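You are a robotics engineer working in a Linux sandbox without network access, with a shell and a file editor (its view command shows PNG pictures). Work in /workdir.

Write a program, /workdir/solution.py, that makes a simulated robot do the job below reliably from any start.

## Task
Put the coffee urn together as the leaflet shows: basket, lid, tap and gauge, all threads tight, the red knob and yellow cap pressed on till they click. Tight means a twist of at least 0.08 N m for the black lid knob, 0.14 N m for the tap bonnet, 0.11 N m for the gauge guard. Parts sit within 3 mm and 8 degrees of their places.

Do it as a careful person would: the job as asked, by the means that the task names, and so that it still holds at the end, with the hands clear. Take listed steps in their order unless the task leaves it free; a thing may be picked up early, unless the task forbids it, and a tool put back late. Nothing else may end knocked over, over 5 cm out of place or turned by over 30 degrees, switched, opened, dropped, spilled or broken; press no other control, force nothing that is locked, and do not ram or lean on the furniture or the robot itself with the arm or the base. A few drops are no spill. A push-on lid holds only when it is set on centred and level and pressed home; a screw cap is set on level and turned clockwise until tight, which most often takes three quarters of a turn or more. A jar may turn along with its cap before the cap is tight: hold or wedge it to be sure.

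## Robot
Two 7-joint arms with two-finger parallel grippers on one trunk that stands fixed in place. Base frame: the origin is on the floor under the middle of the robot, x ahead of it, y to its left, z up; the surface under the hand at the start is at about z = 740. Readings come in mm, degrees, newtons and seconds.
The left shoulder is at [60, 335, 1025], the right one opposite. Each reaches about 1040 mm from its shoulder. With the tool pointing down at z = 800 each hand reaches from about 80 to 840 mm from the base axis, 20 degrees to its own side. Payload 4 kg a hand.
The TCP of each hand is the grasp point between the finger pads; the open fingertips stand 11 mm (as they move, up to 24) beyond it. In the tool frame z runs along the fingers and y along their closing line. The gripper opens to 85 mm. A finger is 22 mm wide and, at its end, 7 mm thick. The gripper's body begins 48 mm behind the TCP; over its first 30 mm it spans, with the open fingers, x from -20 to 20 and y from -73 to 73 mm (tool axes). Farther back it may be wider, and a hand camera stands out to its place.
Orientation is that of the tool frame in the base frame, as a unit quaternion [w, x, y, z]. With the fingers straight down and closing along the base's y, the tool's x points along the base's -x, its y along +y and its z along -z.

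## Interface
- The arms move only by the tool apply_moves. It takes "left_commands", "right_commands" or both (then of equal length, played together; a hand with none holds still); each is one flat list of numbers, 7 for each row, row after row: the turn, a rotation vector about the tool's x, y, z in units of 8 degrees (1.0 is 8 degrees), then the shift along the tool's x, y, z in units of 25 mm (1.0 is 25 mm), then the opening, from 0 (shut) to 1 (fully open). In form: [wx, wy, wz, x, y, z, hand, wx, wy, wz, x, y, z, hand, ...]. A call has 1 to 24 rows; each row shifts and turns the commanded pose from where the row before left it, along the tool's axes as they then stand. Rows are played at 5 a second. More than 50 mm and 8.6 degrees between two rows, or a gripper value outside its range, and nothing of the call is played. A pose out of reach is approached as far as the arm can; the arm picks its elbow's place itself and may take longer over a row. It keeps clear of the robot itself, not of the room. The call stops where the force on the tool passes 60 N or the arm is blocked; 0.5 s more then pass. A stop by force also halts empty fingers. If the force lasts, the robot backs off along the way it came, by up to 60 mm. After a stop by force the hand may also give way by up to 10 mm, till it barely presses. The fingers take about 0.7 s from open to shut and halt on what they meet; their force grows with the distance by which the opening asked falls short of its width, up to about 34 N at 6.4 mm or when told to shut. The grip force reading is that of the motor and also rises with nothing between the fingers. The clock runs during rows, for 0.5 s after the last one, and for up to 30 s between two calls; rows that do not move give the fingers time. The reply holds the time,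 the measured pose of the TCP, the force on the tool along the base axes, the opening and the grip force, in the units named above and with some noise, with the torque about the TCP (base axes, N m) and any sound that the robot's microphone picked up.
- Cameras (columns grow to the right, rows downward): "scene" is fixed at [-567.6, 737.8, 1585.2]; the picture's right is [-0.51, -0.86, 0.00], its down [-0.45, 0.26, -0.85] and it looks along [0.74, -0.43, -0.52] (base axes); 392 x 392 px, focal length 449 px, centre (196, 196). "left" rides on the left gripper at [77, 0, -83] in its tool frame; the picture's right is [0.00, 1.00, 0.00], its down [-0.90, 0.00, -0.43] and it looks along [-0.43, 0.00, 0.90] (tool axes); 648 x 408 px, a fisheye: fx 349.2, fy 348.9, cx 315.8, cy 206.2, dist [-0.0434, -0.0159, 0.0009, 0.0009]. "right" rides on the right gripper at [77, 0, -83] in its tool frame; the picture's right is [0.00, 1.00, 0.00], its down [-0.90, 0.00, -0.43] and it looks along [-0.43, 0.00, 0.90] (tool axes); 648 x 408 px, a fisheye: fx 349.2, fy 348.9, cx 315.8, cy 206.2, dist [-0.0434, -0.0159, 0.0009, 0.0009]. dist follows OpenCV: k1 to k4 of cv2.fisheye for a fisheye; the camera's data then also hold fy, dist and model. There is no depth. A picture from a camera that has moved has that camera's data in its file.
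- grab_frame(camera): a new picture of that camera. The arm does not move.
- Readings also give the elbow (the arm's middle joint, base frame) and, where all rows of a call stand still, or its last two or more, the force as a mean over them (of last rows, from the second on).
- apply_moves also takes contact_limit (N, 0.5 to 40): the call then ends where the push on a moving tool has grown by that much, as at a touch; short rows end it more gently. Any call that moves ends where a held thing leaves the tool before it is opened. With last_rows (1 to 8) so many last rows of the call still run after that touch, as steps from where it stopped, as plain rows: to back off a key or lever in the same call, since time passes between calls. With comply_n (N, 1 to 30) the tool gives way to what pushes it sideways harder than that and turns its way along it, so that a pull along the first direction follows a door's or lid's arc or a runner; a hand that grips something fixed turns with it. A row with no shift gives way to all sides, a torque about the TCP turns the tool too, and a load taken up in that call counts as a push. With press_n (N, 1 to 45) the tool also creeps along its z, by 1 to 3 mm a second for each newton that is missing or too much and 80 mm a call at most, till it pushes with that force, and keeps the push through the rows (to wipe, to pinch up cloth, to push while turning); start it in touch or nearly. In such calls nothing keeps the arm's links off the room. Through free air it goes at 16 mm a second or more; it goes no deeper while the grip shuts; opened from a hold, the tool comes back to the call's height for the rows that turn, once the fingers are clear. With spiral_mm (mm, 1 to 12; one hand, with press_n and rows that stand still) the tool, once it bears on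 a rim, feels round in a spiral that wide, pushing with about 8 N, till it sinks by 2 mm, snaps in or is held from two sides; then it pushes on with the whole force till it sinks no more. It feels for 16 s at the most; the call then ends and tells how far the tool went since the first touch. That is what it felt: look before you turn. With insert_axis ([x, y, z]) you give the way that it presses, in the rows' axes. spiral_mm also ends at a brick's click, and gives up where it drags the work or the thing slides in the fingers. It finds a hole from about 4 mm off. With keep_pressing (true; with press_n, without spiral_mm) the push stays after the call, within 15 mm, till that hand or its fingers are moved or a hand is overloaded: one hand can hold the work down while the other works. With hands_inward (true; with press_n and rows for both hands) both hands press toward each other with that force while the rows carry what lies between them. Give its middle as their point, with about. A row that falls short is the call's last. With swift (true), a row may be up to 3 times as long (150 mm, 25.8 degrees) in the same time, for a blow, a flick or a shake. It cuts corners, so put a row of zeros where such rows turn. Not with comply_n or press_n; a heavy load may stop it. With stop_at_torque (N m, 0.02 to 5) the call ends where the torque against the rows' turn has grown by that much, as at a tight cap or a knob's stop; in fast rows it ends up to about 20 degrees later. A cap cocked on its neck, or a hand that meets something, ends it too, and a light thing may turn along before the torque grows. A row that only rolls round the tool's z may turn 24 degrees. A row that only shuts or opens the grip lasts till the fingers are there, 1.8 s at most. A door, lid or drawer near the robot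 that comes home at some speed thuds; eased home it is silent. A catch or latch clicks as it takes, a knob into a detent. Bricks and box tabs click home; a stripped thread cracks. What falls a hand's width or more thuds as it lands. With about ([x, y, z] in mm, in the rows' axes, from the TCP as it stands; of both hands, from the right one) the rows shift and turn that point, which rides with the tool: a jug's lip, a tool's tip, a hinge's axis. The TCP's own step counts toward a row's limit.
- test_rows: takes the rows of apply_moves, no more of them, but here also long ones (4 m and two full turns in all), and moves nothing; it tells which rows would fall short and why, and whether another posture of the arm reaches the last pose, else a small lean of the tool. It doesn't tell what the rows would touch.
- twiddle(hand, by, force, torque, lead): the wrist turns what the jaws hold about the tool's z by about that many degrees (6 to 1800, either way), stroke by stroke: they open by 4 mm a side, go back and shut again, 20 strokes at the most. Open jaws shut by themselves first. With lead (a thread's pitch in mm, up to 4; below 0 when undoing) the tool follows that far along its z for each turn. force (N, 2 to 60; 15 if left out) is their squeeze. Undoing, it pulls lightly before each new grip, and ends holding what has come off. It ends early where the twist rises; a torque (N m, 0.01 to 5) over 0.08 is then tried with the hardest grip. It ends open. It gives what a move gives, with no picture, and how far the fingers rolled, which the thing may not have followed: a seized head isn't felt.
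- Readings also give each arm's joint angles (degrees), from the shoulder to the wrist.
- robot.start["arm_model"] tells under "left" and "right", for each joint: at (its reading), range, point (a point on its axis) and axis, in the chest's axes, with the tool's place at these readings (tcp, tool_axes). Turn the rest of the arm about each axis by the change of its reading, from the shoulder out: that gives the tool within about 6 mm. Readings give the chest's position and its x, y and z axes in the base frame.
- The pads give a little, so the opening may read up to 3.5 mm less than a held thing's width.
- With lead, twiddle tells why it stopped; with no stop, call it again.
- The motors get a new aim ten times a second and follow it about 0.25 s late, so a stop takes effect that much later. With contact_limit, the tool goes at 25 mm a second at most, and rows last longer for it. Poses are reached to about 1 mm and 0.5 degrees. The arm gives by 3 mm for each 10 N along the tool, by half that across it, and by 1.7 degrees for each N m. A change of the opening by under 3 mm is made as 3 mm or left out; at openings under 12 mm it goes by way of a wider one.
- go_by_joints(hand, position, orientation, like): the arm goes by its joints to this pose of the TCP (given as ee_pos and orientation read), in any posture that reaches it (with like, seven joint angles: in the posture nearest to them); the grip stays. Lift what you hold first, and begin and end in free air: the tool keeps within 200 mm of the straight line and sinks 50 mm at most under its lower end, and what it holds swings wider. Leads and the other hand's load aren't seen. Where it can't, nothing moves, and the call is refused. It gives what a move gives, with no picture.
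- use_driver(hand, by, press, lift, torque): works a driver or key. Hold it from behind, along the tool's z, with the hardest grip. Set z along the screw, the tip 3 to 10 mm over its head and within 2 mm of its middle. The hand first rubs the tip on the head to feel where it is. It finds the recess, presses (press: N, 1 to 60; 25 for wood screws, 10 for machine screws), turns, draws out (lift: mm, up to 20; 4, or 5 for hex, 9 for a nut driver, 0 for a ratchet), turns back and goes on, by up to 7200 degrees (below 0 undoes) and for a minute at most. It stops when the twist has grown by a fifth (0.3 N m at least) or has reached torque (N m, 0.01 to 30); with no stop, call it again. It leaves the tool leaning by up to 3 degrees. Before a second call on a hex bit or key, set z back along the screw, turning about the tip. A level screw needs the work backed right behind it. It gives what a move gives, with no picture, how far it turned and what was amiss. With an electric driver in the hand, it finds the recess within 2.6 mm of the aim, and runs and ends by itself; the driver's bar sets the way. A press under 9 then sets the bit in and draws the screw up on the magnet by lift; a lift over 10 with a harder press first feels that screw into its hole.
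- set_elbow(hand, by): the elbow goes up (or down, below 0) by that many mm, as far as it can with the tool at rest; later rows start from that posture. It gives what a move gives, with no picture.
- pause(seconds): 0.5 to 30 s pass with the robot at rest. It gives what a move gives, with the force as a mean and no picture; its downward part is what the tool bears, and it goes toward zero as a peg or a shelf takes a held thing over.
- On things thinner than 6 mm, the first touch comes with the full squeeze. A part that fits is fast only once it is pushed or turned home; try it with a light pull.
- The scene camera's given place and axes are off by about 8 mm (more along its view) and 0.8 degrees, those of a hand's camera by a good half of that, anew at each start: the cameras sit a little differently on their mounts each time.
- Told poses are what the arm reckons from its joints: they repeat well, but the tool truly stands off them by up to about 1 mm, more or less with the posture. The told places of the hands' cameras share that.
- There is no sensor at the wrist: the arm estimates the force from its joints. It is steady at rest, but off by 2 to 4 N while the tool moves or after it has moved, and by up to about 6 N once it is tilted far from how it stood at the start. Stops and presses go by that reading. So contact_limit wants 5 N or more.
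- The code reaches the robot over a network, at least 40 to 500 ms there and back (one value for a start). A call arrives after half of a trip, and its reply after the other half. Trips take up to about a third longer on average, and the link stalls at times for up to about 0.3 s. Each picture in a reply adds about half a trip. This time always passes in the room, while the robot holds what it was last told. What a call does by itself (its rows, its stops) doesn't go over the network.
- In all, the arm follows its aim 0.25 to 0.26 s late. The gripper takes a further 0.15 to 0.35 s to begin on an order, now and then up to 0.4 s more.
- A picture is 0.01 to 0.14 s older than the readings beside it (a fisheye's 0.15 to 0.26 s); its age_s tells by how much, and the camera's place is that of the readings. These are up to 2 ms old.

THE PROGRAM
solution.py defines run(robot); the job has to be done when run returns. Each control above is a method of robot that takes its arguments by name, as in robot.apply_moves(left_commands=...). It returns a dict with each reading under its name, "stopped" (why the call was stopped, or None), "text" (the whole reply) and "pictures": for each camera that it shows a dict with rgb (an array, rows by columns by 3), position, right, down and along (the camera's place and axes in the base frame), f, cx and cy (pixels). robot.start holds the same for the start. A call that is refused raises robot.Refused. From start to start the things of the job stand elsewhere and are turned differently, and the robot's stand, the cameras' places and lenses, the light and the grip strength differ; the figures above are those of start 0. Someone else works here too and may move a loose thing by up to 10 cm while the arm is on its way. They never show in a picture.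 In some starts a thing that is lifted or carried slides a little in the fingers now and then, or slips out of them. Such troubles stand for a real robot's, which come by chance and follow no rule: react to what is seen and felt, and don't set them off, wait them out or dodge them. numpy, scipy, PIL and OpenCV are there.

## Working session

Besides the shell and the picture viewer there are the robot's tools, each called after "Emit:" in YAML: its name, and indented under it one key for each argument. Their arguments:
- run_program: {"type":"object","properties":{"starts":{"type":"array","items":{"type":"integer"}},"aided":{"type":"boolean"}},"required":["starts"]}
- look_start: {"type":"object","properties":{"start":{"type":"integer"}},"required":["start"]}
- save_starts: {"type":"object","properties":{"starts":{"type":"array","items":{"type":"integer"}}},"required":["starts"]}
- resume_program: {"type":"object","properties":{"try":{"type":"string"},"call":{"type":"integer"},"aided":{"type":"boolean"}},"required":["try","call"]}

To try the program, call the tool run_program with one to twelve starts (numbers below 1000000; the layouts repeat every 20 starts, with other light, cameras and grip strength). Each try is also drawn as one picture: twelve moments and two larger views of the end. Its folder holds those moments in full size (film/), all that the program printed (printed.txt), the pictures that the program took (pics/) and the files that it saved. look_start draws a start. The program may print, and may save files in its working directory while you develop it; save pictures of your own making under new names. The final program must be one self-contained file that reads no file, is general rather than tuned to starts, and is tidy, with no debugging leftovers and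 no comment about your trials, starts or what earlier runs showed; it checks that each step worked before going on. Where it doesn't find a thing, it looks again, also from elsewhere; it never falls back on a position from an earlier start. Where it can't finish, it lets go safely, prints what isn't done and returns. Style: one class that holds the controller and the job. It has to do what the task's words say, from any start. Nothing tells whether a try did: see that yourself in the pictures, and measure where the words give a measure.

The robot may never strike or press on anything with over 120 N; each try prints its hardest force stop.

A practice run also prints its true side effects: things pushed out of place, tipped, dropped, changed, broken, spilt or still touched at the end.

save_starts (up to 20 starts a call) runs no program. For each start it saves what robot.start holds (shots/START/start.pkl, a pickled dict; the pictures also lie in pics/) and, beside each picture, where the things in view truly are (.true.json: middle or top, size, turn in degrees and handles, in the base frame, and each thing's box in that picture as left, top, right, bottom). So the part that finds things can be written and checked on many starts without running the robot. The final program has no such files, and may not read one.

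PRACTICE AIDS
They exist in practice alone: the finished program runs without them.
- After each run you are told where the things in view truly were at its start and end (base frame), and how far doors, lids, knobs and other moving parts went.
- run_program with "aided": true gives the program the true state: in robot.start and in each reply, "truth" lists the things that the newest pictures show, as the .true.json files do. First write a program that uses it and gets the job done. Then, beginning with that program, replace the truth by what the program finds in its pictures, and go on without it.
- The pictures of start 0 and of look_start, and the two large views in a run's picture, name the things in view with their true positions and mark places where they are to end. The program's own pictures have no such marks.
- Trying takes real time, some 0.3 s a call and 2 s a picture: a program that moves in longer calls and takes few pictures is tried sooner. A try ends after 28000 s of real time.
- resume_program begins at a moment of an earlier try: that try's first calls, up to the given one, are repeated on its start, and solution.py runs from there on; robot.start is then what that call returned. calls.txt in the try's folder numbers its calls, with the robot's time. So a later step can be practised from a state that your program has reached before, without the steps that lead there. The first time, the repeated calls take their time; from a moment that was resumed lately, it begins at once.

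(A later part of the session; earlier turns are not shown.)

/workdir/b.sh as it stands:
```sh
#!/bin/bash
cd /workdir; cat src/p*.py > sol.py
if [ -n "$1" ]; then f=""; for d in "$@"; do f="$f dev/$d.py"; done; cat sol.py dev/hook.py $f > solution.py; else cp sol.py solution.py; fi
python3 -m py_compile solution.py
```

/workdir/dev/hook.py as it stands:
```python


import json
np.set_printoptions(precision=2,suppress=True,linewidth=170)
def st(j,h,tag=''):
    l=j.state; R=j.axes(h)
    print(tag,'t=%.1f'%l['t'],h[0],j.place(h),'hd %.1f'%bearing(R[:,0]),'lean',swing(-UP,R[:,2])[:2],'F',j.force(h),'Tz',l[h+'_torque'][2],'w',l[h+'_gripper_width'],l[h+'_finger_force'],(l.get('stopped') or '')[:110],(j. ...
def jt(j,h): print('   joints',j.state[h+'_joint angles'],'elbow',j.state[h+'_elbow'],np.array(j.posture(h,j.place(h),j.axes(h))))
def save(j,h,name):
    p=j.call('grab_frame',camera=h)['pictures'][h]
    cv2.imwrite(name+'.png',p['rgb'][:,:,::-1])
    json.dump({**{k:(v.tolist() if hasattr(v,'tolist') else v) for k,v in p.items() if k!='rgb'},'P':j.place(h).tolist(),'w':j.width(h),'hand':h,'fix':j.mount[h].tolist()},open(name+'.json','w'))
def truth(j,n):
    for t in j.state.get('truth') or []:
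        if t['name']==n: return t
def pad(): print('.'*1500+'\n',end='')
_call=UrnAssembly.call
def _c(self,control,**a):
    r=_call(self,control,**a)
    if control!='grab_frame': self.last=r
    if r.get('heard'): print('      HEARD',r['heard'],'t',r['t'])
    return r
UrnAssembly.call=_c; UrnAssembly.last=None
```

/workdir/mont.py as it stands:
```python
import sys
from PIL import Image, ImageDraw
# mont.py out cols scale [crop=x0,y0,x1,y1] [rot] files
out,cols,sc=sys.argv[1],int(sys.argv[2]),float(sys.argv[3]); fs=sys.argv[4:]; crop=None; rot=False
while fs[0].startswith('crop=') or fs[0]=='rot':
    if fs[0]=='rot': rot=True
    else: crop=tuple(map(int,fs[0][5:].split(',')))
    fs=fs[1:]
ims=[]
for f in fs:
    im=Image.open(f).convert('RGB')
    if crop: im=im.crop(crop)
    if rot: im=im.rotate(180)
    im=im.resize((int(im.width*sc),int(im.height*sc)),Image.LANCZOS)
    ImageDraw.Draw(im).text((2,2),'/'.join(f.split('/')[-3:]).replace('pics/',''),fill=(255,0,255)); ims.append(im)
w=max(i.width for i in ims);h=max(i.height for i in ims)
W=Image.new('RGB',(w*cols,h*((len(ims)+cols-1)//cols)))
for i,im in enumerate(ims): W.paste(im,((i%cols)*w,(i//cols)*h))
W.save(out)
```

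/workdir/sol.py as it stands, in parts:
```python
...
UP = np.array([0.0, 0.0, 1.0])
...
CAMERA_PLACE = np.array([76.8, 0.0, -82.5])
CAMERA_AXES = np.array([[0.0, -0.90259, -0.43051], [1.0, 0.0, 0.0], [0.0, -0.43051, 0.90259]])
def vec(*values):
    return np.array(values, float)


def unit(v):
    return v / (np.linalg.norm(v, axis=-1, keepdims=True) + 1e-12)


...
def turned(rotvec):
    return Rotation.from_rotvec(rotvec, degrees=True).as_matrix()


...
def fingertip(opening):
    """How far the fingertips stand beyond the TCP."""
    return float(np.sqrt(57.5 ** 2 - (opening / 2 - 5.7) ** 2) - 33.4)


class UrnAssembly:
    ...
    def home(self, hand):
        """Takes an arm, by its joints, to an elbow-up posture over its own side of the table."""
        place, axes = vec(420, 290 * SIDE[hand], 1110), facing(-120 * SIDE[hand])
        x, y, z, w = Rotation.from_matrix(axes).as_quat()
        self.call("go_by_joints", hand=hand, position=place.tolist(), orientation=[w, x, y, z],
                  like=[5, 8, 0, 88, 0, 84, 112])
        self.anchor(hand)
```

Emit:
resume_program:
  try: "021_start1"
  call: 510
  aided: true

```text
start 1: the program ran to its end; ended at 979 s after 61 calls; force stops 0; side effects: none; picture: runs/022_start1/film.png
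truly, at the start (base frame, mm): coffee urn body middle [567.0, -45.0, 847.0], turned -100.0 degrees; pump tube middle [655.0, 190.0, 827.0], turned -89.0 degrees; wide basket spring middle [525.0, -241.0, 756.0], turned -90.0 degrees; coffee basket middle [475.0, 211.0, 769.0], turned -89.0 degrees; mesh filter middle [467.0, 355.0, 756.0], turned -89.0 degrees; water spreader middle [615.0, -276.0, 753.0], turned -90.0 degrees; urn lid middle [650.0, 322.0, 766.0], turned -13.0 degrees; seat cup middle [415.0, -241.0, 754.0], turned -90.0 degrees; tap stem middle [415.0, -306.0, 776.0], turned -90.0 degrees; narrow tap spring middle [459.0, -526.0, 750.0], turned -123.0 degrees; gauge seal middle [439.0, -398.0, 749.0], turned -156.0 degrees; gauge tube middle [640.0, -381.0, 807.0], turned -90.0 degrees; black lid knob middle [556.0, -458.0, 759.0], turned 20.0 degrees; tap bonnet middle [490.0, -301.0, 756.0], turned -90.0 degrees; red tap knob middle [485.0, -366.0, 760.0], turned -90.0 degrees; gauge guard middle [613.0, -437.0, 810.0], turned -172.0 degrees
truly, at the end (base frame, mm): coffee urn body middle [488.0, -8.0, 847.0], turned -105.0 degrees; urn lid middle [523.0, -17.0, 967.0], turned 100.0 degrees; gauge tube middle [466.0, 85.0, 883.0], turned -32.0 degrees; black lid knob middle [523.0, -17.0, 991.0], turned 125.0 degrees; tap bonnet middle [391.0, 18.0, 847.0], turned -9.0 degrees; red tap knob middle [391.0, 18.0, 883.0], turned -15.0 degrees; gauge guard middle [467.0, 85.0, 887.0], turned -116.0 degrees; gauge cap middle [467.0, 85.0, 956.0], turned 38.0 degrees; urn lid tray middle [563.0, 281.0, 746.0], turned -89.0 degrees
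20 [0.17, -0.08, 0.05, 0.4, 0.43] -116.0 -105.0 19.9
40 [0.34, 0.34, 0.29, 0.33, 0.16] -116.0 -105.0 20.6
60 [0.07, 0.03, -0.05, 0.07, 0.26] -116.0 -105.0 19.6
80 [0.45, 0.39, 0.23, 0.35, 0.08] -116.0 -105.0 20.6
100 [0.31, 0.1, 0.11, -0.11, -0.17] -116.0 -105.0 19.6
   settle [-0.8  0.9  1. ]
grip gauge cap t=953.8 r [ 522.2 -531.7  772.5] hd 89.8 lean [0.   0.16] F [-0.6  1.7  2.3] Tz 0.02 w 24.8 34.8  
   settle [0.1 0.1 1.2]
   T cap_over gauge cap ([466.0, 85.0, 977.0], 38.0, 0, [968.0, 987.0])
   T cap_over gauge guard ([467.0, 85.0, 887.0], -116.0, 0, [821.0, 952.0])
  lower t=967.8 r [467.3  84.8 980.6] hd 117.9 lean [ 0.14 -0.22] F [0.3 2.  3. ] Tz 0.14 w 24.5 34.4 stopped in row 12 (right hand): the force on the tool changed by as much as was asked; the commanded pose now  
   T cap_down gauge cap ([466.0, 85.0, 957.0], 38.0, 0, [948.0, 967.0])
press 10 t=969.6 r [467.2  85.1 980.4] hd 117.9 lean [ 0.27 -0.43] F [0.9 2.5 9.5] Tz 0.13 w 24.5 34.6  
   T cap_p gauge cap ([466.0, 86.0, 957.0], 38.0, 0, [947.0, 967.0])
press 15 t=971.5 r [467.4  85.2 980.3] hd 117.8 lean [ 0.31 -0.59] F [ 0.6  1.5 13.8] Tz 0.11 w 24.5 34.8  
   T cap_p gauge cap ([467.0, 86.0, 957.0], 38.0, 1, [947.0, 966.0])
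      HEARD snap t 973.3
press 20 t=973.3 r [467.7  85.  979.1] hd 117.8 lean [ 0.31 -0.59] F [-1.1 -0.5 18.9] Tz 0.19 w 24.5 34.6  snap
   T cap_p gauge cap ([467.0, 85.0, 956.0], 38.0, 1, [946.0, 965.0])
press 25 t=975.2 r [467.7  85.  979.1] hd 117.8 lean [ 0.51 -0.71] F [-1.7 -0.9 24.3] Tz 0.19 w 24.5 34.8  
   T cap_p gauge cap ([467.0, 85.0, 956.0], 38.0, 1, [946.0, 966.0])
   T cap_done gauge cap ([467.0, 85.0, 956.0], 38.0, 0, [946.0, 965.0])
```

```bash
cd /workdir/runs/022_start1 && cut -c1-170 printed.txt | head -9; tail -1 calls.txt; python3 ../../mont.py ../../tmp/a.png 5 1.2 rot crop=170,30,470,408 gauge_cap_pre.png gauge_cap_held.png cap_over.png cap_p.png cap_done.png
```

```text
20 [0.17, -0.08, 0.05, 0.4, 0.43] -116.0 -105.0 19.9
40 [0.34, 0.34, 0.29, 0.33, 0.16] -116.0 -105.0 20.6
60 [0.07, 0.03, -0.05, 0.07, 0.26] -116.0 -105.0 19.6
80 [0.45, 0.39, 0.23, 0.35, 0.08] -116.0 -105.0 20.6
100 [0.31, 0.1, 0.11, -0.11, -0.17] -116.0 -105.0 19.6
   settle [-0.8  0.9  1. ]
grip gauge cap t=953.8 r [ 522.2 -531.7  772.5] hd 89.8 lean [0.   0.16] F [-0.6  1.7  2.3] Tz 0.02 w 24.8 34.8  
   settle [0.1 0.1 1.2]
   T cap_over gauge cap ([466.0, 85.0, 977.0], 38.0, 0, [968.0, 987.0])
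571 978.8 s grab_frame
```

View /workdir/tmp/a.png

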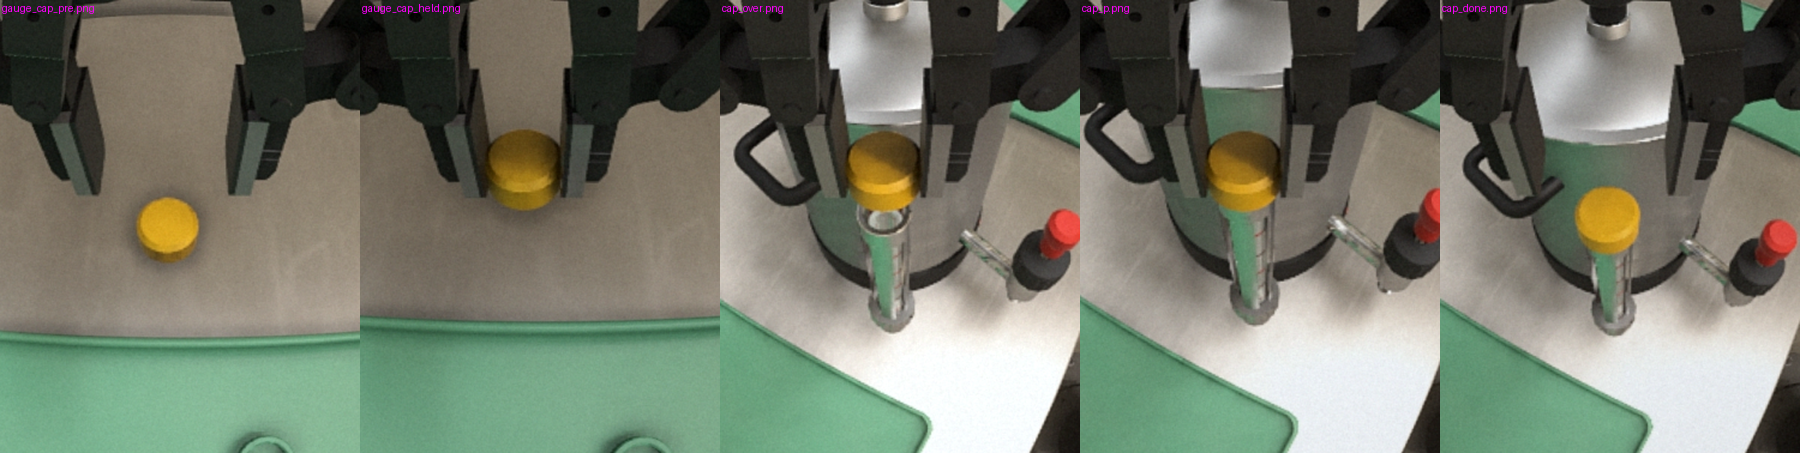

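```bash
cd /workdir
git mv src/p1_arm.py src/p3_arm.py 2>/dev/null || mv src/p1_arm.py src/p3_arm.py
cat > src/p2_vision.py <<'E'
# -------------------------------------------------------------------- cameras

def view_of(picture, place, opening, mount):
    """A hand camera's picture with the tool's pose and the maps that the searches read."""
    u, _, vt = np.linalg.svd(np.column_stack([picture[key] for key in ("right", "down", "along")]))
    axes = u @ vt @ CAMERA_AXES.T
    view = SimpleNamespace(
        place=(place + np.array(picture["position"]) - axes @ CAMERA_PLACE) / 2, axes=axes, opening=opening,
        focal=vec(picture["f"], picture["fy"]), middle=vec(picture["cx"], picture["cy"]) - 0.5,
        bend=np.array(picture["dist"]), maps={},
        image=cv2.GaussianBlur(np.asarray(picture["rgb"], np.float32), (0, 0), 0.7))
    mount_camera(view, mount)
    view.free = ~hand_mask(view)
    return view


def mount_camera(view, mount):
    """Places a view's camera; mount is its shift and turn, in the tool's axes, from where it is told."""
    view.eye = view.place + view.axes @ (CAMERA_PLACE + mount[:3])
    view.lens = view.axes @ turned(mount[3:]) @ CAMERA_AXES


def fisheye(view, angle):
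    return angle * np.polyval([*view.bend[::-1], 1.0], angle * angle)


def project(view, points):
    q = (points - view.eye) @ view.lens
    off = np.hypot(q[..., 0], q[..., 1]) + 1e-9
    angle = np.minimum(np.arctan2(off, q[..., 2]), 1.4)
    return q[..., :2] * (fisheye(view, angle) / off)[..., None] * view.focal + view.middle


def sight(view, pixels):
    m = (np.asarray(pixels, float) - view.middle) / view.focal
    off = np.linalg.norm(m, axis=-1, keepdims=True) + 1e-9
    angle = off.copy()
    for _ in range(8):
        angle *= off / fisheye(view, angle)
    return np.concatenate([m * np.sin(angle) / off, np.cos(angle)], -1) @ view.lens.T


def on_level(view, pixels, z):
    rays = sight(view, pixels)
    return view.eye + rays * (z - view.eye[2]) / np.minimum(rays[..., 2:], -0.05)


def at_pixels(image, pixels):
    """An image's values at pixels, zero outside it."""
    u, v = np.round(pixels).astype(int).T
    within = (u >= 0) & (v >= 0) & (u < image.shape[1]) & (v < image.shape[0])
    values = image[np.where(within, v, 0), np.where(within, u, 0)]
    return values * within.reshape(-1, *[1] * (image.ndim - 2))


def fill_hull(mask, pixels):
    hull = cv2.convexHull(np.round(np.clip(pixels, -2000, 2000) * 8).astype(np.int32))
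    cv2.fillConvexPoly(mask, hull, 1, shift=3)


def hand_mask(view):
    """The pixels that show the fingers, or lie beyond the lens."""
    mask = np.zeros(view.image.shape[:2], np.uint8)
    tip, gap = fingertip(view.opening), view.opening / 2
    links = [(10, [(gap, tip), (gap + 8, tip), (gap + 15, tip - 10), (gap, tip - 38), (gap + 17, tip - 38)]),
             (14, [(gap + 2, tip - 36), (gap + 17, tip - 33), (gap + 2, tip - 55), (gap + 32, tip - 44),
                   (gap + 34, tip - 58)]),
             (20, [(gap + 2, tip - 46), (gap + 15, tip - 44), (6, -70), (20, -80)]),
             (14, [(gap + 22, tip - 47), (gap + 33, tip - 47), (72, -75), (30, -80)])]
    for half, section in links:
        corners = np.array([(x, y, z) for x in (-half, half) for y, z in section])
        corners = (corners[:, None] + corners[None]).reshape(-1, 3) / 2
        for side in (-1, 1):
            fill_hull(mask, project(view, view.place + (corners * [1, side, 1]) @ view.axes.T))
    rows, columns = np.indices(mask.shape)
    mask[np.hypot(columns - view.middle[0], rows - view.middle[1]) > 0.95 * view.focal[0]] = 1
    mask[[0, -1]] = mask[:, [0, -1]] = 1
    return cv2.dilate(mask, np.ones((5, 5), np.uint8)) > 0


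def edge_map(view, blur):
    """For each pixel, the doubled angle of the edge through it, as a vector that is 1 long at clear edges."""
    if blur not in view.maps:
        image = np.sqrt(view.image + 8)
        gx, gy = (cv2.Sobel(image, cv2.CV_32F, dx, 1 - dx, scale=1 / 8) for dx in (1, 0))
        strength = (gx * gx + gy * gy).sum(2)
        floor = 0.012 + 4 * np.median(strength[view.free])
        edges = np.dstack([(gx * gx - gy * gy).sum(2), 2 * (gx * gy).sum(2)]) / (strength + floor)[..., None]
        view.maps[blur] = cv2.GaussianBlur(edges * view.free[..., None], (0, 0), blur)
    return view.maps[blur]


# -------------------------------------------------------------------- turned shapes in a picture

def frame_about(axis, toward_eye):
    """Axes with z along a shape's axis and x toward the eye."""
    across = toward_eye - (toward_eye @ axis) * axis + vec(1e-6, 2e-6, 3e-6)
    x = unit(across - (across @ axis) * axis)
    return np.column_stack([x, np.cross(axis, x), axis])


def outline(shape, foot, axis, eye):
    """The edges that a turned shape shows: points, as offsets from its foot, and the edges' directions."""
    frame = frame_about(axis, eye - foot)
    eye = (eye - foot) @ frame
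    points, tangents = [], []
    spacing = shape.radius / 12 + 0.8
    for r, z in shape.rings:
        angle = np.linspace(0, 2 * np.pi, int(2 * np.pi * r / spacing) + 4, endpoint=False)
        points.append(np.column_stack([r * np.cos(angle), r * np.sin(angle), z + 0 * angle]))
        tangents.append(np.column_stack([-np.sin(angle), np.cos(angle), 0 * angle]))
    for (r0, z0), (r1, z1) in zip(shape.profile, shape.profile[1:]):
        if z1 - z0 > 2.5:
            cosine = (r0 + (eye[2] - z0) * (r1 - r0) / (z1 - z0)) / (eye[0] + 1e-6)
            if abs(cosine) < 0.97:
                count = int((z1 - z0) / spacing * np.sqrt(eye[0] / np.linalg.norm(eye))) + 1
                share = (np.arange(count)[:, None] + 0.5) / count
                for sine in vec(-1, 1) * np.sqrt(1 - cosine ** 2):
                    low, high = vec(r0 * cosine, r0 * sine, z0), vec(r1 * cosine, r1 * sine, z1)
                    points.append(low + share * (high - low))
                    tangents.append(unit(high - low) + 0 * share)
    points, tangents = np.concatenate(points), np.concatenate(tangents)
    steps = np.geomspace(0.8, 2 * shape.radius + shape.height, 48)[:, None, None]
    path = points + steps * unit(eye - points)
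    cells = np.stack([np.hypot(path[..., 0], path[..., 1]), path[..., 2]], -1) * SECTION_SCALE
    shown = ~at_pixels(shape.section, cells.reshape(-1, 2)).reshape(len(steps), -1).any(0)
    return points[shown] @ frame.T, tangents[shown] @ frame.T


def in_picture(view, points, tangents):
    """Where edge points fall in a picture, and their edges' normals there."""
    pixels = project(view, points)
    along = unit(project(view, points + 0.2 * tangents) - pixels)
    return pixels, np.column_stack([along[:, 1], -along[:, 0]])


def shape_rings(view, shape, foot, axis):
    frame = frame_about(axis, view.eye - foot)
    angle = np.radians(np.arange(0, 360, 10))
    circle = np.outer(np.cos(angle), frame[:, 0]) + np.outer(np.sin(angle), frame[:, 1])
    return project(view, foot + shape.profile[:, :1, None] * circle + shape.profile[:, 1:, None] * axis)


def silhouette(rings, size):
    mask = np.zeros(size, np.uint8)
    for low, high in zip(rings, rings[1:]):
        fill_hull(mask, np.concatenate([low, high]))
    return mask


def snap(view, pixels, normals, reach):
    """The clearest edge within reach of each pixel along its normal, and whether there is one."""
    steps = np.arange(-reach - 1, reach + 1.01, 0.5)
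    lines = (pixels[:, None] + steps[:, None] * normals[:, None]).astype(np.float32)
    values = np.sqrt(cv2.remap(view.image, lines[..., 0], lines[..., 1], cv2.INTER_LINEAR) + 60)
    slope = np.linalg.norm(values[:, 2:] - values[:, :-2], axis=2)
    peaks = (slope[:, 1:-1] >= slope[:, :-2]) & (slope[:, 1:-1] >= slope[:, 2:])
    merit = peaks * np.sqrt(slope[:, 1:-1]) * np.exp(-(steps[2:-2] / reach) ** 2)
    best, each = merit.argmax(1), np.arange(len(pixels))
    before, peak, after = (slope[each, best + k] for k in range(3))
    offset = steps[best + 2] + 0.25 * np.clip((before - after) / (before - 2 * peak + after - 1e-6), -1, 1)
    found = pixels + offset[:, None] * normals
    return found, peaks[each, best] & (peak > 0.18) & at_pixels(view.free, found)
E
cat > src/p1_parts.py <<'E'
SECTION_SCALE = 4


def shape(name, profile, rings, **traits):
    """A turned shape. Its profile is (radius, height) pairs up the outside, over the top and down the
    inside; rings are the indices of those that show as edges."""
    profile = np.array(profile, float)
    radius, height = profile.max(0)
    section = np.zeros((int(height * SECTION_SCALE) + 2, int(radius * SECTION_SCALE) + 2), np.uint8)
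    cv2.fillPoly(section, [np.round(profile * SECTION_SCALE).astype(np.int32)], 1)
    section = cv2.erode(section, np.ones((3, 3), np.uint8)) > 0
    return SimpleNamespace(name=name, profile=profile, rings=profile[list(rings)], radius=radius, height=height,
                           section=section, **traits)


PUMP = shape("pump tube", [(0, 0), (25, 0), (25, 2), (5, 15), (5, 76), (10, 76), (10, 79), (5, 79), (5, 165),
                           (3.3, 165), (3.3, 150), (0, 150)], (2, 6, 8, 9))
WIDE_SPRING = shape("wide basket spring", [(7.7, 0), (9.5, 0), (9.5, 22), (7.7, 22)], (1, 2, 3))
BASKET = shape("coffee basket", [(6, 0), (58, 0), (58, 46), (60, 46), (60, 48), (57, 48), (57, 3), (8, 3), (8, 46),
                                 (6, 46)], (1, 4, 5, 6, 8, 9))
FILTER = shape("mesh filter", [(10, 0), (54, 0), (54, 3), (50, 3), (13, 3), (13, 22), (10, 22)], (1, 2, 3, 4, 5, 6))
SPREADER = shape("water spreader", [(6, 0), (61, 0), (61, 2.5), (11, 2.5), (11, 16), (6, 16)], (2, 3, 4, 5))
LID = shape("urn lid", [(0, 0), (70, 0), (70, 9), (78, 9), (78, 11.5), (70, 13), (12, 22), (12, 31), (3, 31), (3, 43), (0, 43)],
            (4, 6, 7, 9))
KNOB = shape("black lid knob", [(0, 0), (10, 0), (10, 12), (17, 16), (17, 25), (14, 28), (0, 28)], (1, 3, 4))
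CUP = shape("seat cup", [(0, 0), (9.5, 0), (9.5, 18), (6, 18), (6, 6), (0, 6)], (1, 2, 3))
STEM = shape("tap stem", [(0, 0), (5, 0), (5, 12), (9, 12), (9, 15), (3, 15), (3, 62), (0, 62)], (3, 4, 6))
NARROW_SPRING = shape("narrow tap spring", [(5.2, 0), (6.8, 0), (6.8, 20), (5.2, 20)], (1, 2, 3))
BONNET = shape("tap bonnet", [(14, 0), (18, 0), (18, 23), (4, 23), (4, 18), (14, 18)], (1, 2, 3))
RED_KNOB = shape("red tap knob", [(0, 0), (7, 0), (7, 14), (11, 19), (11, 28), (8.5, 31), (0, 31)], (1, 3, 4))
SEAL = shape("gauge seal", [(3.5, 0), (7.5, 0), (7.5, 9), (3.5, 9)], (1, 2, 3))
GLASS = shape("gauge tube", [(5, 0), (7, 0), (7, 124), (5, 124)], (1, 2, 3))
GUARD = shape("gauge guard", [(11, 0), (15, 0), (15, 12), (10, 12), (10, 131), (8, 131), (8, 9), (11, 9)], (1, 2, 4, 5))
CAP = shape("gauge cap", [(0, 0), (12.5, 0), (12.5, 16), (10.5, 19), (0, 19)], (1, 2))
TAP = shape("tap", [(0, 0), (13.5, 0), (13.5, 45), (11.5, 45), (10, 43.5), (10, 13), (0, 13)], (1, 2, 3, 4))
SOCKET = shape("gauge socket", [(0, 0), (11.5, 0), (11.5, 30), (9.3, 30), (8, 28.7), (8, 13), (0, 13)], (1, 2, 3, 4))
URN = shape("coffee urn body", [(0, 0), (78, 0), (78, 30), (74, 30), (74, 212), (75.5, 212), (75.5, 215), (72.5, 215), (72.5, 50), (0, 50)], (1, 6, 7))


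E
sed -i '$!b' src/p0_head.py; cat > dev/off.py <<'E'
import sys, json, glob, os, time
sys.path.insert(0,'/workdir')
from sol import *
import sol
np.set_printoptions(precision=2,suppress=True,linewidth=170)
FIX1={'right':vec(1.95,-6.28,-7.2,.32,-.12,.14),'left':vec(-4.65,2.94,9.06,.24,.22,.34)}
def load(path,hand=None,fix=None):
    if not path.startswith('/'):
        r,n=path.split('/'); path=glob.glob(f'/workdir/runs/{r}_start*')[0]+'/'+n
    p=json.load(open(path+'.json')); p['rgb']=cv2.imread(path+'.png')[:,:,::-1].copy()
    hand=hand or p.get('hand'); m=fix if fix is not None else (vec(*p['fix']) if any(p.get('fix',[0])) else FIX1[hand] if '_start1/' in path else np.zeros(6))
    C=np.column_stack([p[k] for k in('right','down','along')]); P=p.get('P'); P=vec(*P) if P is not None else vec(*p['position'])-C@CAMERA_AXES.T@CAMERA_PLACE
    v=view_of(p,P,p.get('w',85),m); v.rgb=p['rgb']; v.meta=p; v.path=path
    return v
def over(v,items,size=440,pad=10,text=None,dots=True):
    """items: (shape, foot, axis[, colour])"""
    P=[(project(v,it[1]+outline(it[0],it[1],it[2],v.eye)[0]),it[3] if len(it)>3 else (255,0,255)) for it in items]
    a=np.concatenate([p for p,_ in P]); a=np.clip(a,[-20,-20],[668,428]); m=(a.max(0)+a.min(0))/2; half=(a.max(0)-a.min(0)).max()/2+pad; sc=size/2/half
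    M=np.array([[-sc,0,sc*m[0]+size/2],[0,-sc,sc*m[1]+size/2]])
    im=cv2.warpAffine(v.rgb,M,(size,size),flags=cv2.INTER_CUBIC)
    if dots:
        for p,c in P:
            for q in p@M[:,:2].T+M[:,2]: cv2.circle(im,(int(q[0]*16),int(q[1]*16)),16,c,-1,cv2.LINE_AA,4)
    cv2.putText(im,text or items[0][0].name,(3,14),0,.45,(255,255,0),1,cv2.LINE_AA)
    return im
def sheet(ims,cols,out='/workdir/tmp/a.png'):
    h=max(i.shape[0] for i in ims);w=max(i.shape[1] for i in ims); W=np.zeros((h*((len(ims)+cols-1)//cols),w*cols,3),np.uint8)
    for k,i in enumerate(ims): W[k//cols*h:k//cols*h+i.shape[0],k%cols*w:k%cols*w+i.shape[1]]=i
    cv2.imwrite(out,W[:,:,::-1])
E
./b.sh; cd dev; cat > t2.py <<'E'
from off import *
L=lambda n,h='right':load(n,h)
I=[(PUMP,(655,190,745),[L('004/pump_top','left'),L('009/pump_tube_pre')if 0 else load('009/pump_tube_pre')]),
(BASKET,(475,211,745),[L('004/basket','left'),load('009/coffee_basket_pre')]),
(FILTER,(467,355,745),[L('004/filter','left'),load('010/mesh_filter_pre')]),
(SPREADER,(615,-276,745),[L('004/water_spreader_a'),load('010/water_spreader_pre')]),
(LID,(650,322,745),[L('004/lid','left'),load('010/urn_lid_pre')]),
(URN,(521,-15.5,740),[load('009/urn0'),load('009/pump_done')]),
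]
sheet([over(v,[(s,vec(*f),UP)],470) for s,f,vs in I for v in vs],4)
E
python3 t2.py
```

```text
(no output)
```

View /workdir/tmp/a.png

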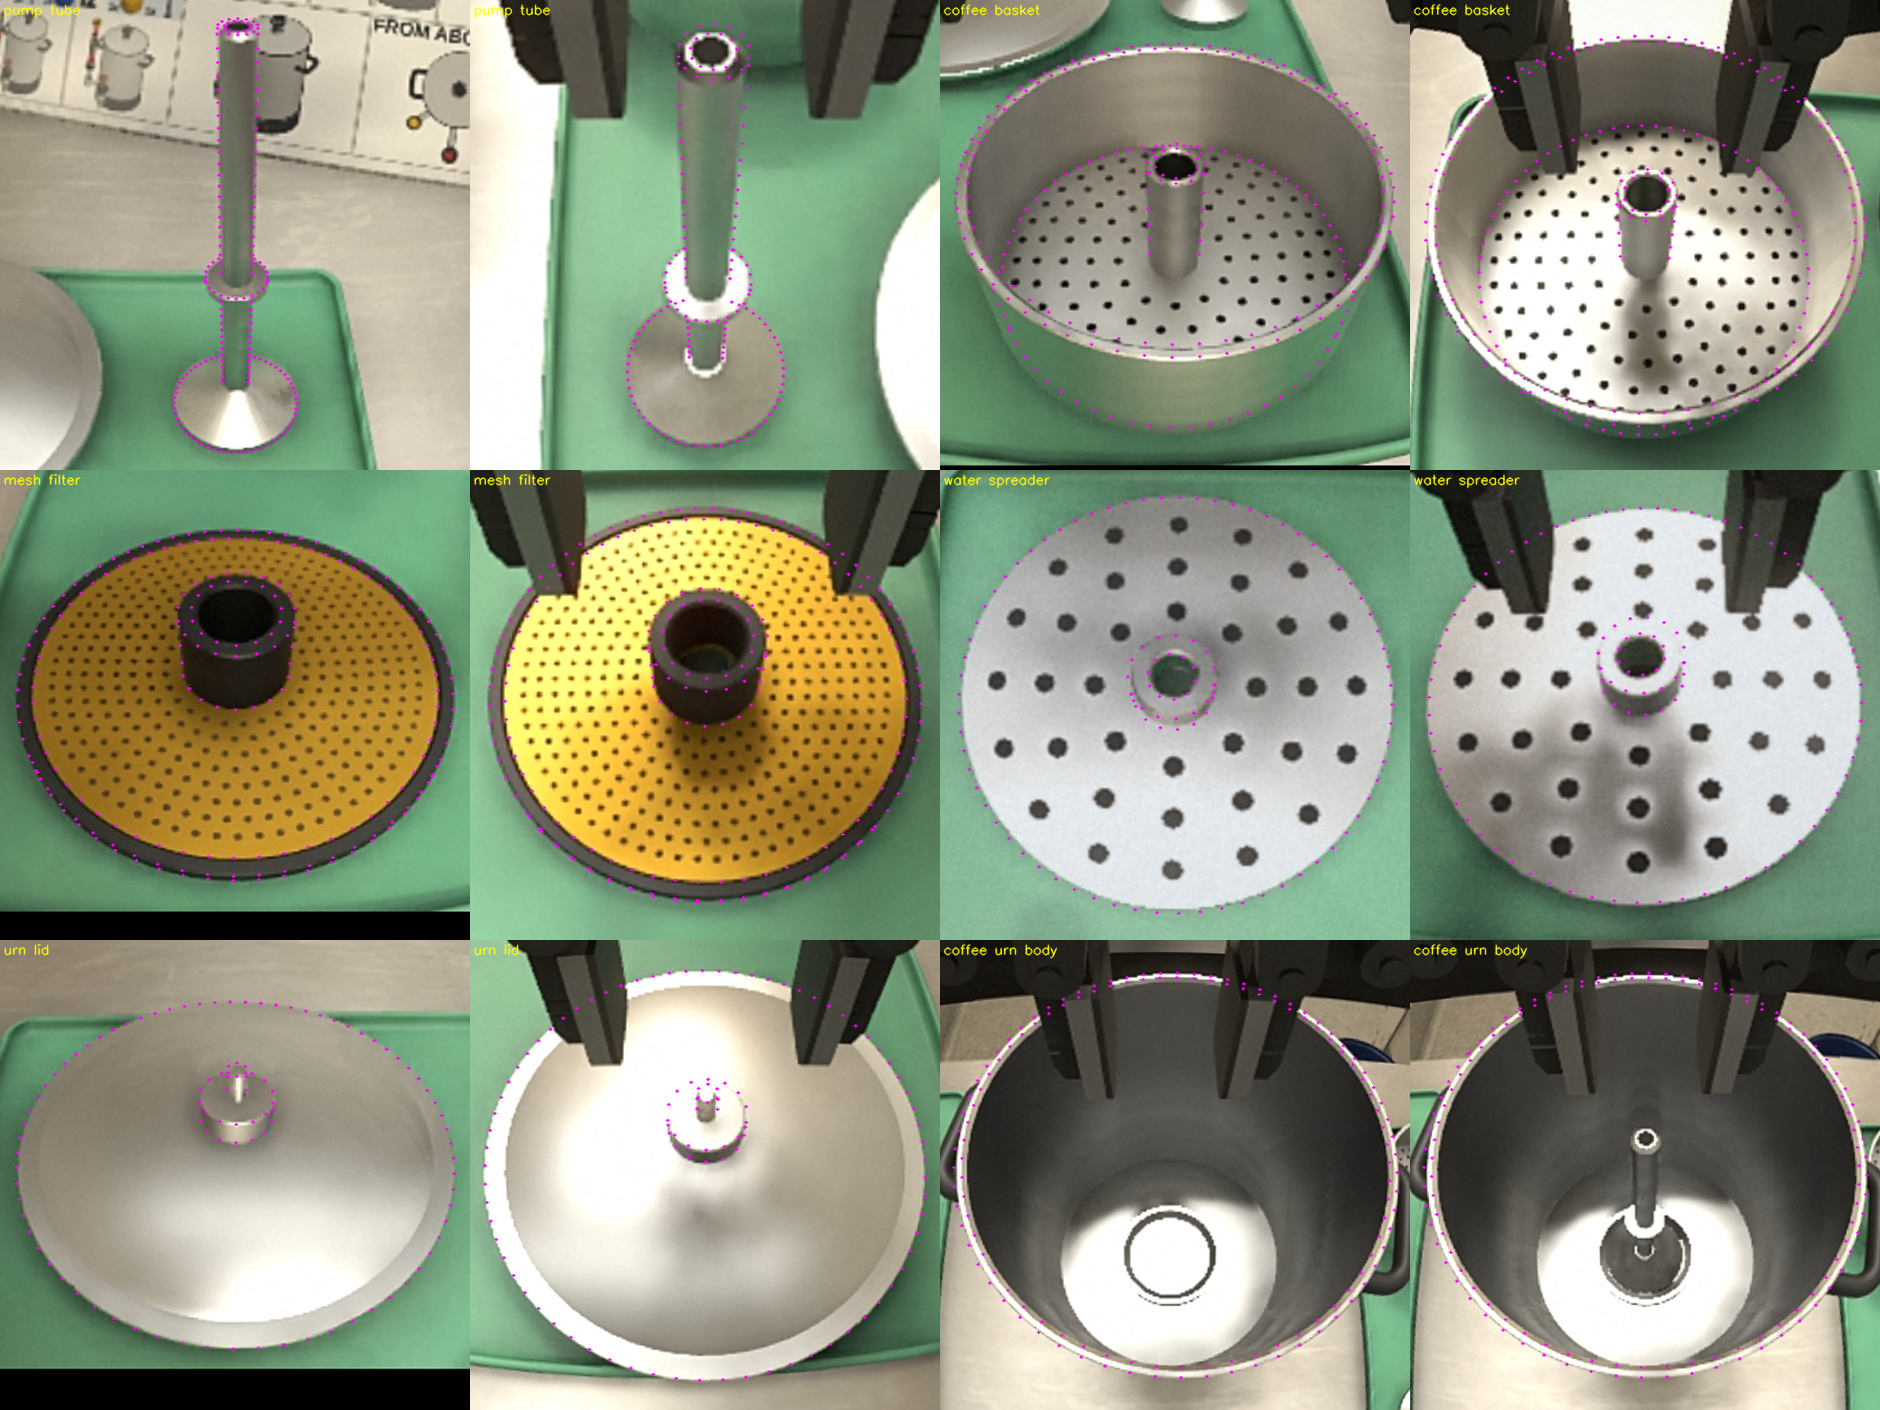

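```bash
cd /workdir && cat b.sh && ls src dev runs && cat src/p0_head.py src/p1_parts.py
```

```text
#!/bin/bash
cd /workdir; cat src/p*.py > sol.py
if [ -n "$1" ]; then f=""; for d in "$@"; do f="$f dev/$d.py"; done; cat sol.py dev/hook.py $f > solution.py; else cp sol.py solution.py; fi
python3 -m py_compile solution.py
dev:
ba.py
e1.py
e10.py
e11.py
e12.py
e13.py
e14.py
e2.py
e3.py
e4.py
e5.py
e6.py
e7.py
e8.py
e9.py
fix1.pkl
geo.py
hook.py
lib.py
mech.py
off.py
pads.py
t1.py
t2.py
top.py
vis.py

runs:
002_start1
003_start1
004_start1
005_start1
006_start1
007_start8
008_start1
009_start1
010_start1
011_start1
012_start1
013_start1
014_start1
015_start1
016_start1
017_start1
018_start1
019_start1
020_start1
021_start1
022_start1

src:
p0_head.py
p1_parts.py
p2_vision.py
p3_arm.py
"""Assembles the coffee urn as its leaflet shows.

Lengths are in mm, angles in degrees, forces in N. A heading is the direction, in the base frame, in
which a tool's x axis (the side of its camera) points.
"""
from types import SimpleNamespace

import cv2
import numpy as np
from scipy import ndimage
from scipy.optimize import least_squares
from scipy.spatial.transform import Rotation

HANDS = ("left", "right")
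UP = np.array([0.0, 0.0, 1.0])
TABLE = 740.0
TRAY = 745.0

SHOULDER = {"left": np.array([60.0, 335.0, 1025.0]), "right": np.array([60.0, -335.0, 1025.0])}
UPPER_ARM, FOREARM, WRIST = 420.8, 314.4, 309.5
SIDE = {"left": 1.0, "right": -1.0}
FULL_OPENING = 85.0

CAMERA_PLACE = np.array([76.8, 0.0, -82.5])
CAMERA_AXES = np.array([[0.0, -0.90259, -0.43051], [1.0, 0.0, 0.0], [0.0, -0.43051, 0.90259]])


def vec(*values):
    return np.array(values, float)


def unit(v):
    return v / (np.linalg.norm(v, axis=-1, keepdims=True) + 1e-12)


def toward(angle):
    return vec(np.cos(np.radians(angle)), np.sin(np.radians(angle)), 0.0)


def bearing(v):
    return float(np.degrees(np.arctan2(v[1], v[0])))


def wrap(angle, period=360.0):
    return (angle + period / 2) % period - period / 2


def at_height(point, z):
    return vec(point[0], point[1], z)


def apart(a, b):
    return float(np.hypot(a[0] - b[0], a[1] - b[1]))


def turned(rotvec):
    return Rotation.from_rotvec(rotvec, degrees=True).as_matrix()


def rotvec_of(matrix):
    return Rotation.from_matrix(matrix).as_rotvec(degrees=True)


def swing(a, b):
    """The shortest rotation that takes direction a to direction b, as a rotation vector."""
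    axis = np.cross(a, b)
    return unit(axis) * np.degrees(np.arctan2(np.linalg.norm(axis), np.dot(a, b)))


def facing(heading, pitch=0.0):
    """Tool axes with the fingers down, pitched away from the camera's side."""
    x = toward(heading)
    return np.column_stack([x, np.cross(-UP, x), -UP]) @ turned([0.0, -pitch, 0.0])


def fingertip(opening):
    """How far the fingertips stand beyond the TCP."""
    return float(np.sqrt(57.5 ** 2 - (opening / 2 - 5.7) ** 2) - 33.4)


SECTION_SCALE = 4


def shape(name, profile, rings, **traits):
    """A turned shape. Its profile is (radius, height) pairs up the outside, over the top and down the
    inside; rings are the indices of those that show as edges."""
    profile = np.array(profile, float)
    radius, height = profile.max(0)
    section = np.zeros((int(height * SECTION_SCALE) + 2, int(radius * SECTION_SCALE) + 2), np.uint8)
    cv2.fillPoly(section, [np.round(profile * SECTION_SCALE).astype(np.int32)], 1)
    section = cv2.erode(section, np.ones((3, 3), np.uint8)) > 0
    return SimpleNamespace(name=name, profile=profile, rings=profile[list(rings)], radius=radius, height=height,
                           section=section, **traits)


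PUMP = shape("pump tube", [(0, 0), (25, 0), (25, 2), (5, 15), (5, 76), (10, 76), (10, 79), (5, 79), (5, 165),
                           (3.3, 165), (3.3, 150), (0, 150)], (2, 6, 8, 9))
WIDE_SPRING = shape("wide basket spring", [(7.7, 0), (9.5, 0), (9.5, 22), (7.7, 22)], (1, 2, 3))
BASKET = shape("coffee basket", [(6, 0), (58, 0), (58, 46), (60, 46), (60, 48), (57, 48), (57, 3), (8, 3), (8, 46),
                                 (6, 46)], (1, 4, 5, 6, 8, 9))
FILTER = shape("mesh filter", [(10, 0), (54, 0), (54, 3), (50, 3), (13, 3), (13, 22), (10, 22)], (1, 2, 3, 4, 5, 6))
SPREADER = shape("water spreader", [(6, 0), (61, 0), (61, 2.5), (11, 2.5), (11, 16), (6, 16)], (2, 3, 4, 5))
LID = shape("urn lid", [(0, 0), (70, 0), (70, 9), (78, 9), (78, 11.5), (70, 13), (12, 22), (12, 31), (3, 31), (3, 43), (0, 43)],
            (4, 6, 7, 9))
KNOB = shape("black lid knob", [(0, 0), (10, 0), (10, 12), (17, 16), (17, 25), (14, 28), (0, 28)], (1, 3, 4))
CUP = shape("seat cup", [(0, 0), (9.5, 0), (9.5, 18), (6, 18), (6, 6), (0, 6)], (1, 2, 3))
STEM = shape("tap stem", [(0, 0), (5, 0), (5, 12), (9, 12), (9, 15), (3, 15), (3, 62), (0, 62)], (3, 4, 6))
NARROW_SPRING = shape("narrow tap spring", [(5.2, 0), (6.8, 0), (6.8, 20), (5.2, 20)], (1, 2, 3))
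BONNET = shape("tap bonnet", [(14, 0), (18, 0), (18, 23), (4, 23), (4, 18), (14, 18)], (1, 2, 3))
RED_KNOB = shape("red tap knob", [(0, 0), (7, 0), (7, 14), (11, 19), (11, 28), (8.5, 31), (0, 31)], (1, 3, 4))
SEAL = shape("gauge seal", [(3.5, 0), (7.5, 0), (7.5, 9), (3.5, 9)], (1, 2, 3))
GLASS = shape("gauge tube", [(5, 0), (7, 0), (7, 124), (5, 124)], (1, 2, 3))
GUARD = shape("gauge guard", [(11, 0), (15, 0), (15, 12), (10, 12), (10, 131), (8, 131), (8, 9), (11, 9)], (1, 2, 4, 5))
CAP = shape("gauge cap", [(0, 0), (12.5, 0), (12.5, 16), (10.5, 19), (0, 19)], (1, 2))
TAP = shape("tap", [(0, 0), (13.5, 0), (13.5, 45), (11.5, 45), (10, 43.5), (10, 13), (0, 13)], (1, 2, 3, 4))
SOCKET = shape("gauge socket", [(0, 0), (11.5, 0), (11.5, 30), (9.3, 30), (8, 28.7), (8, 13), (0, 13)], (1, 2, 3, 4))
URN = shape("coffee urn body", [(0, 0), (78, 0), (78, 30), (74, 30), (74, 212), (75.5, 212), (75.5, 215), (72.5, 215), (72.5, 50), (0, 50)], (1, 6, 7))
```

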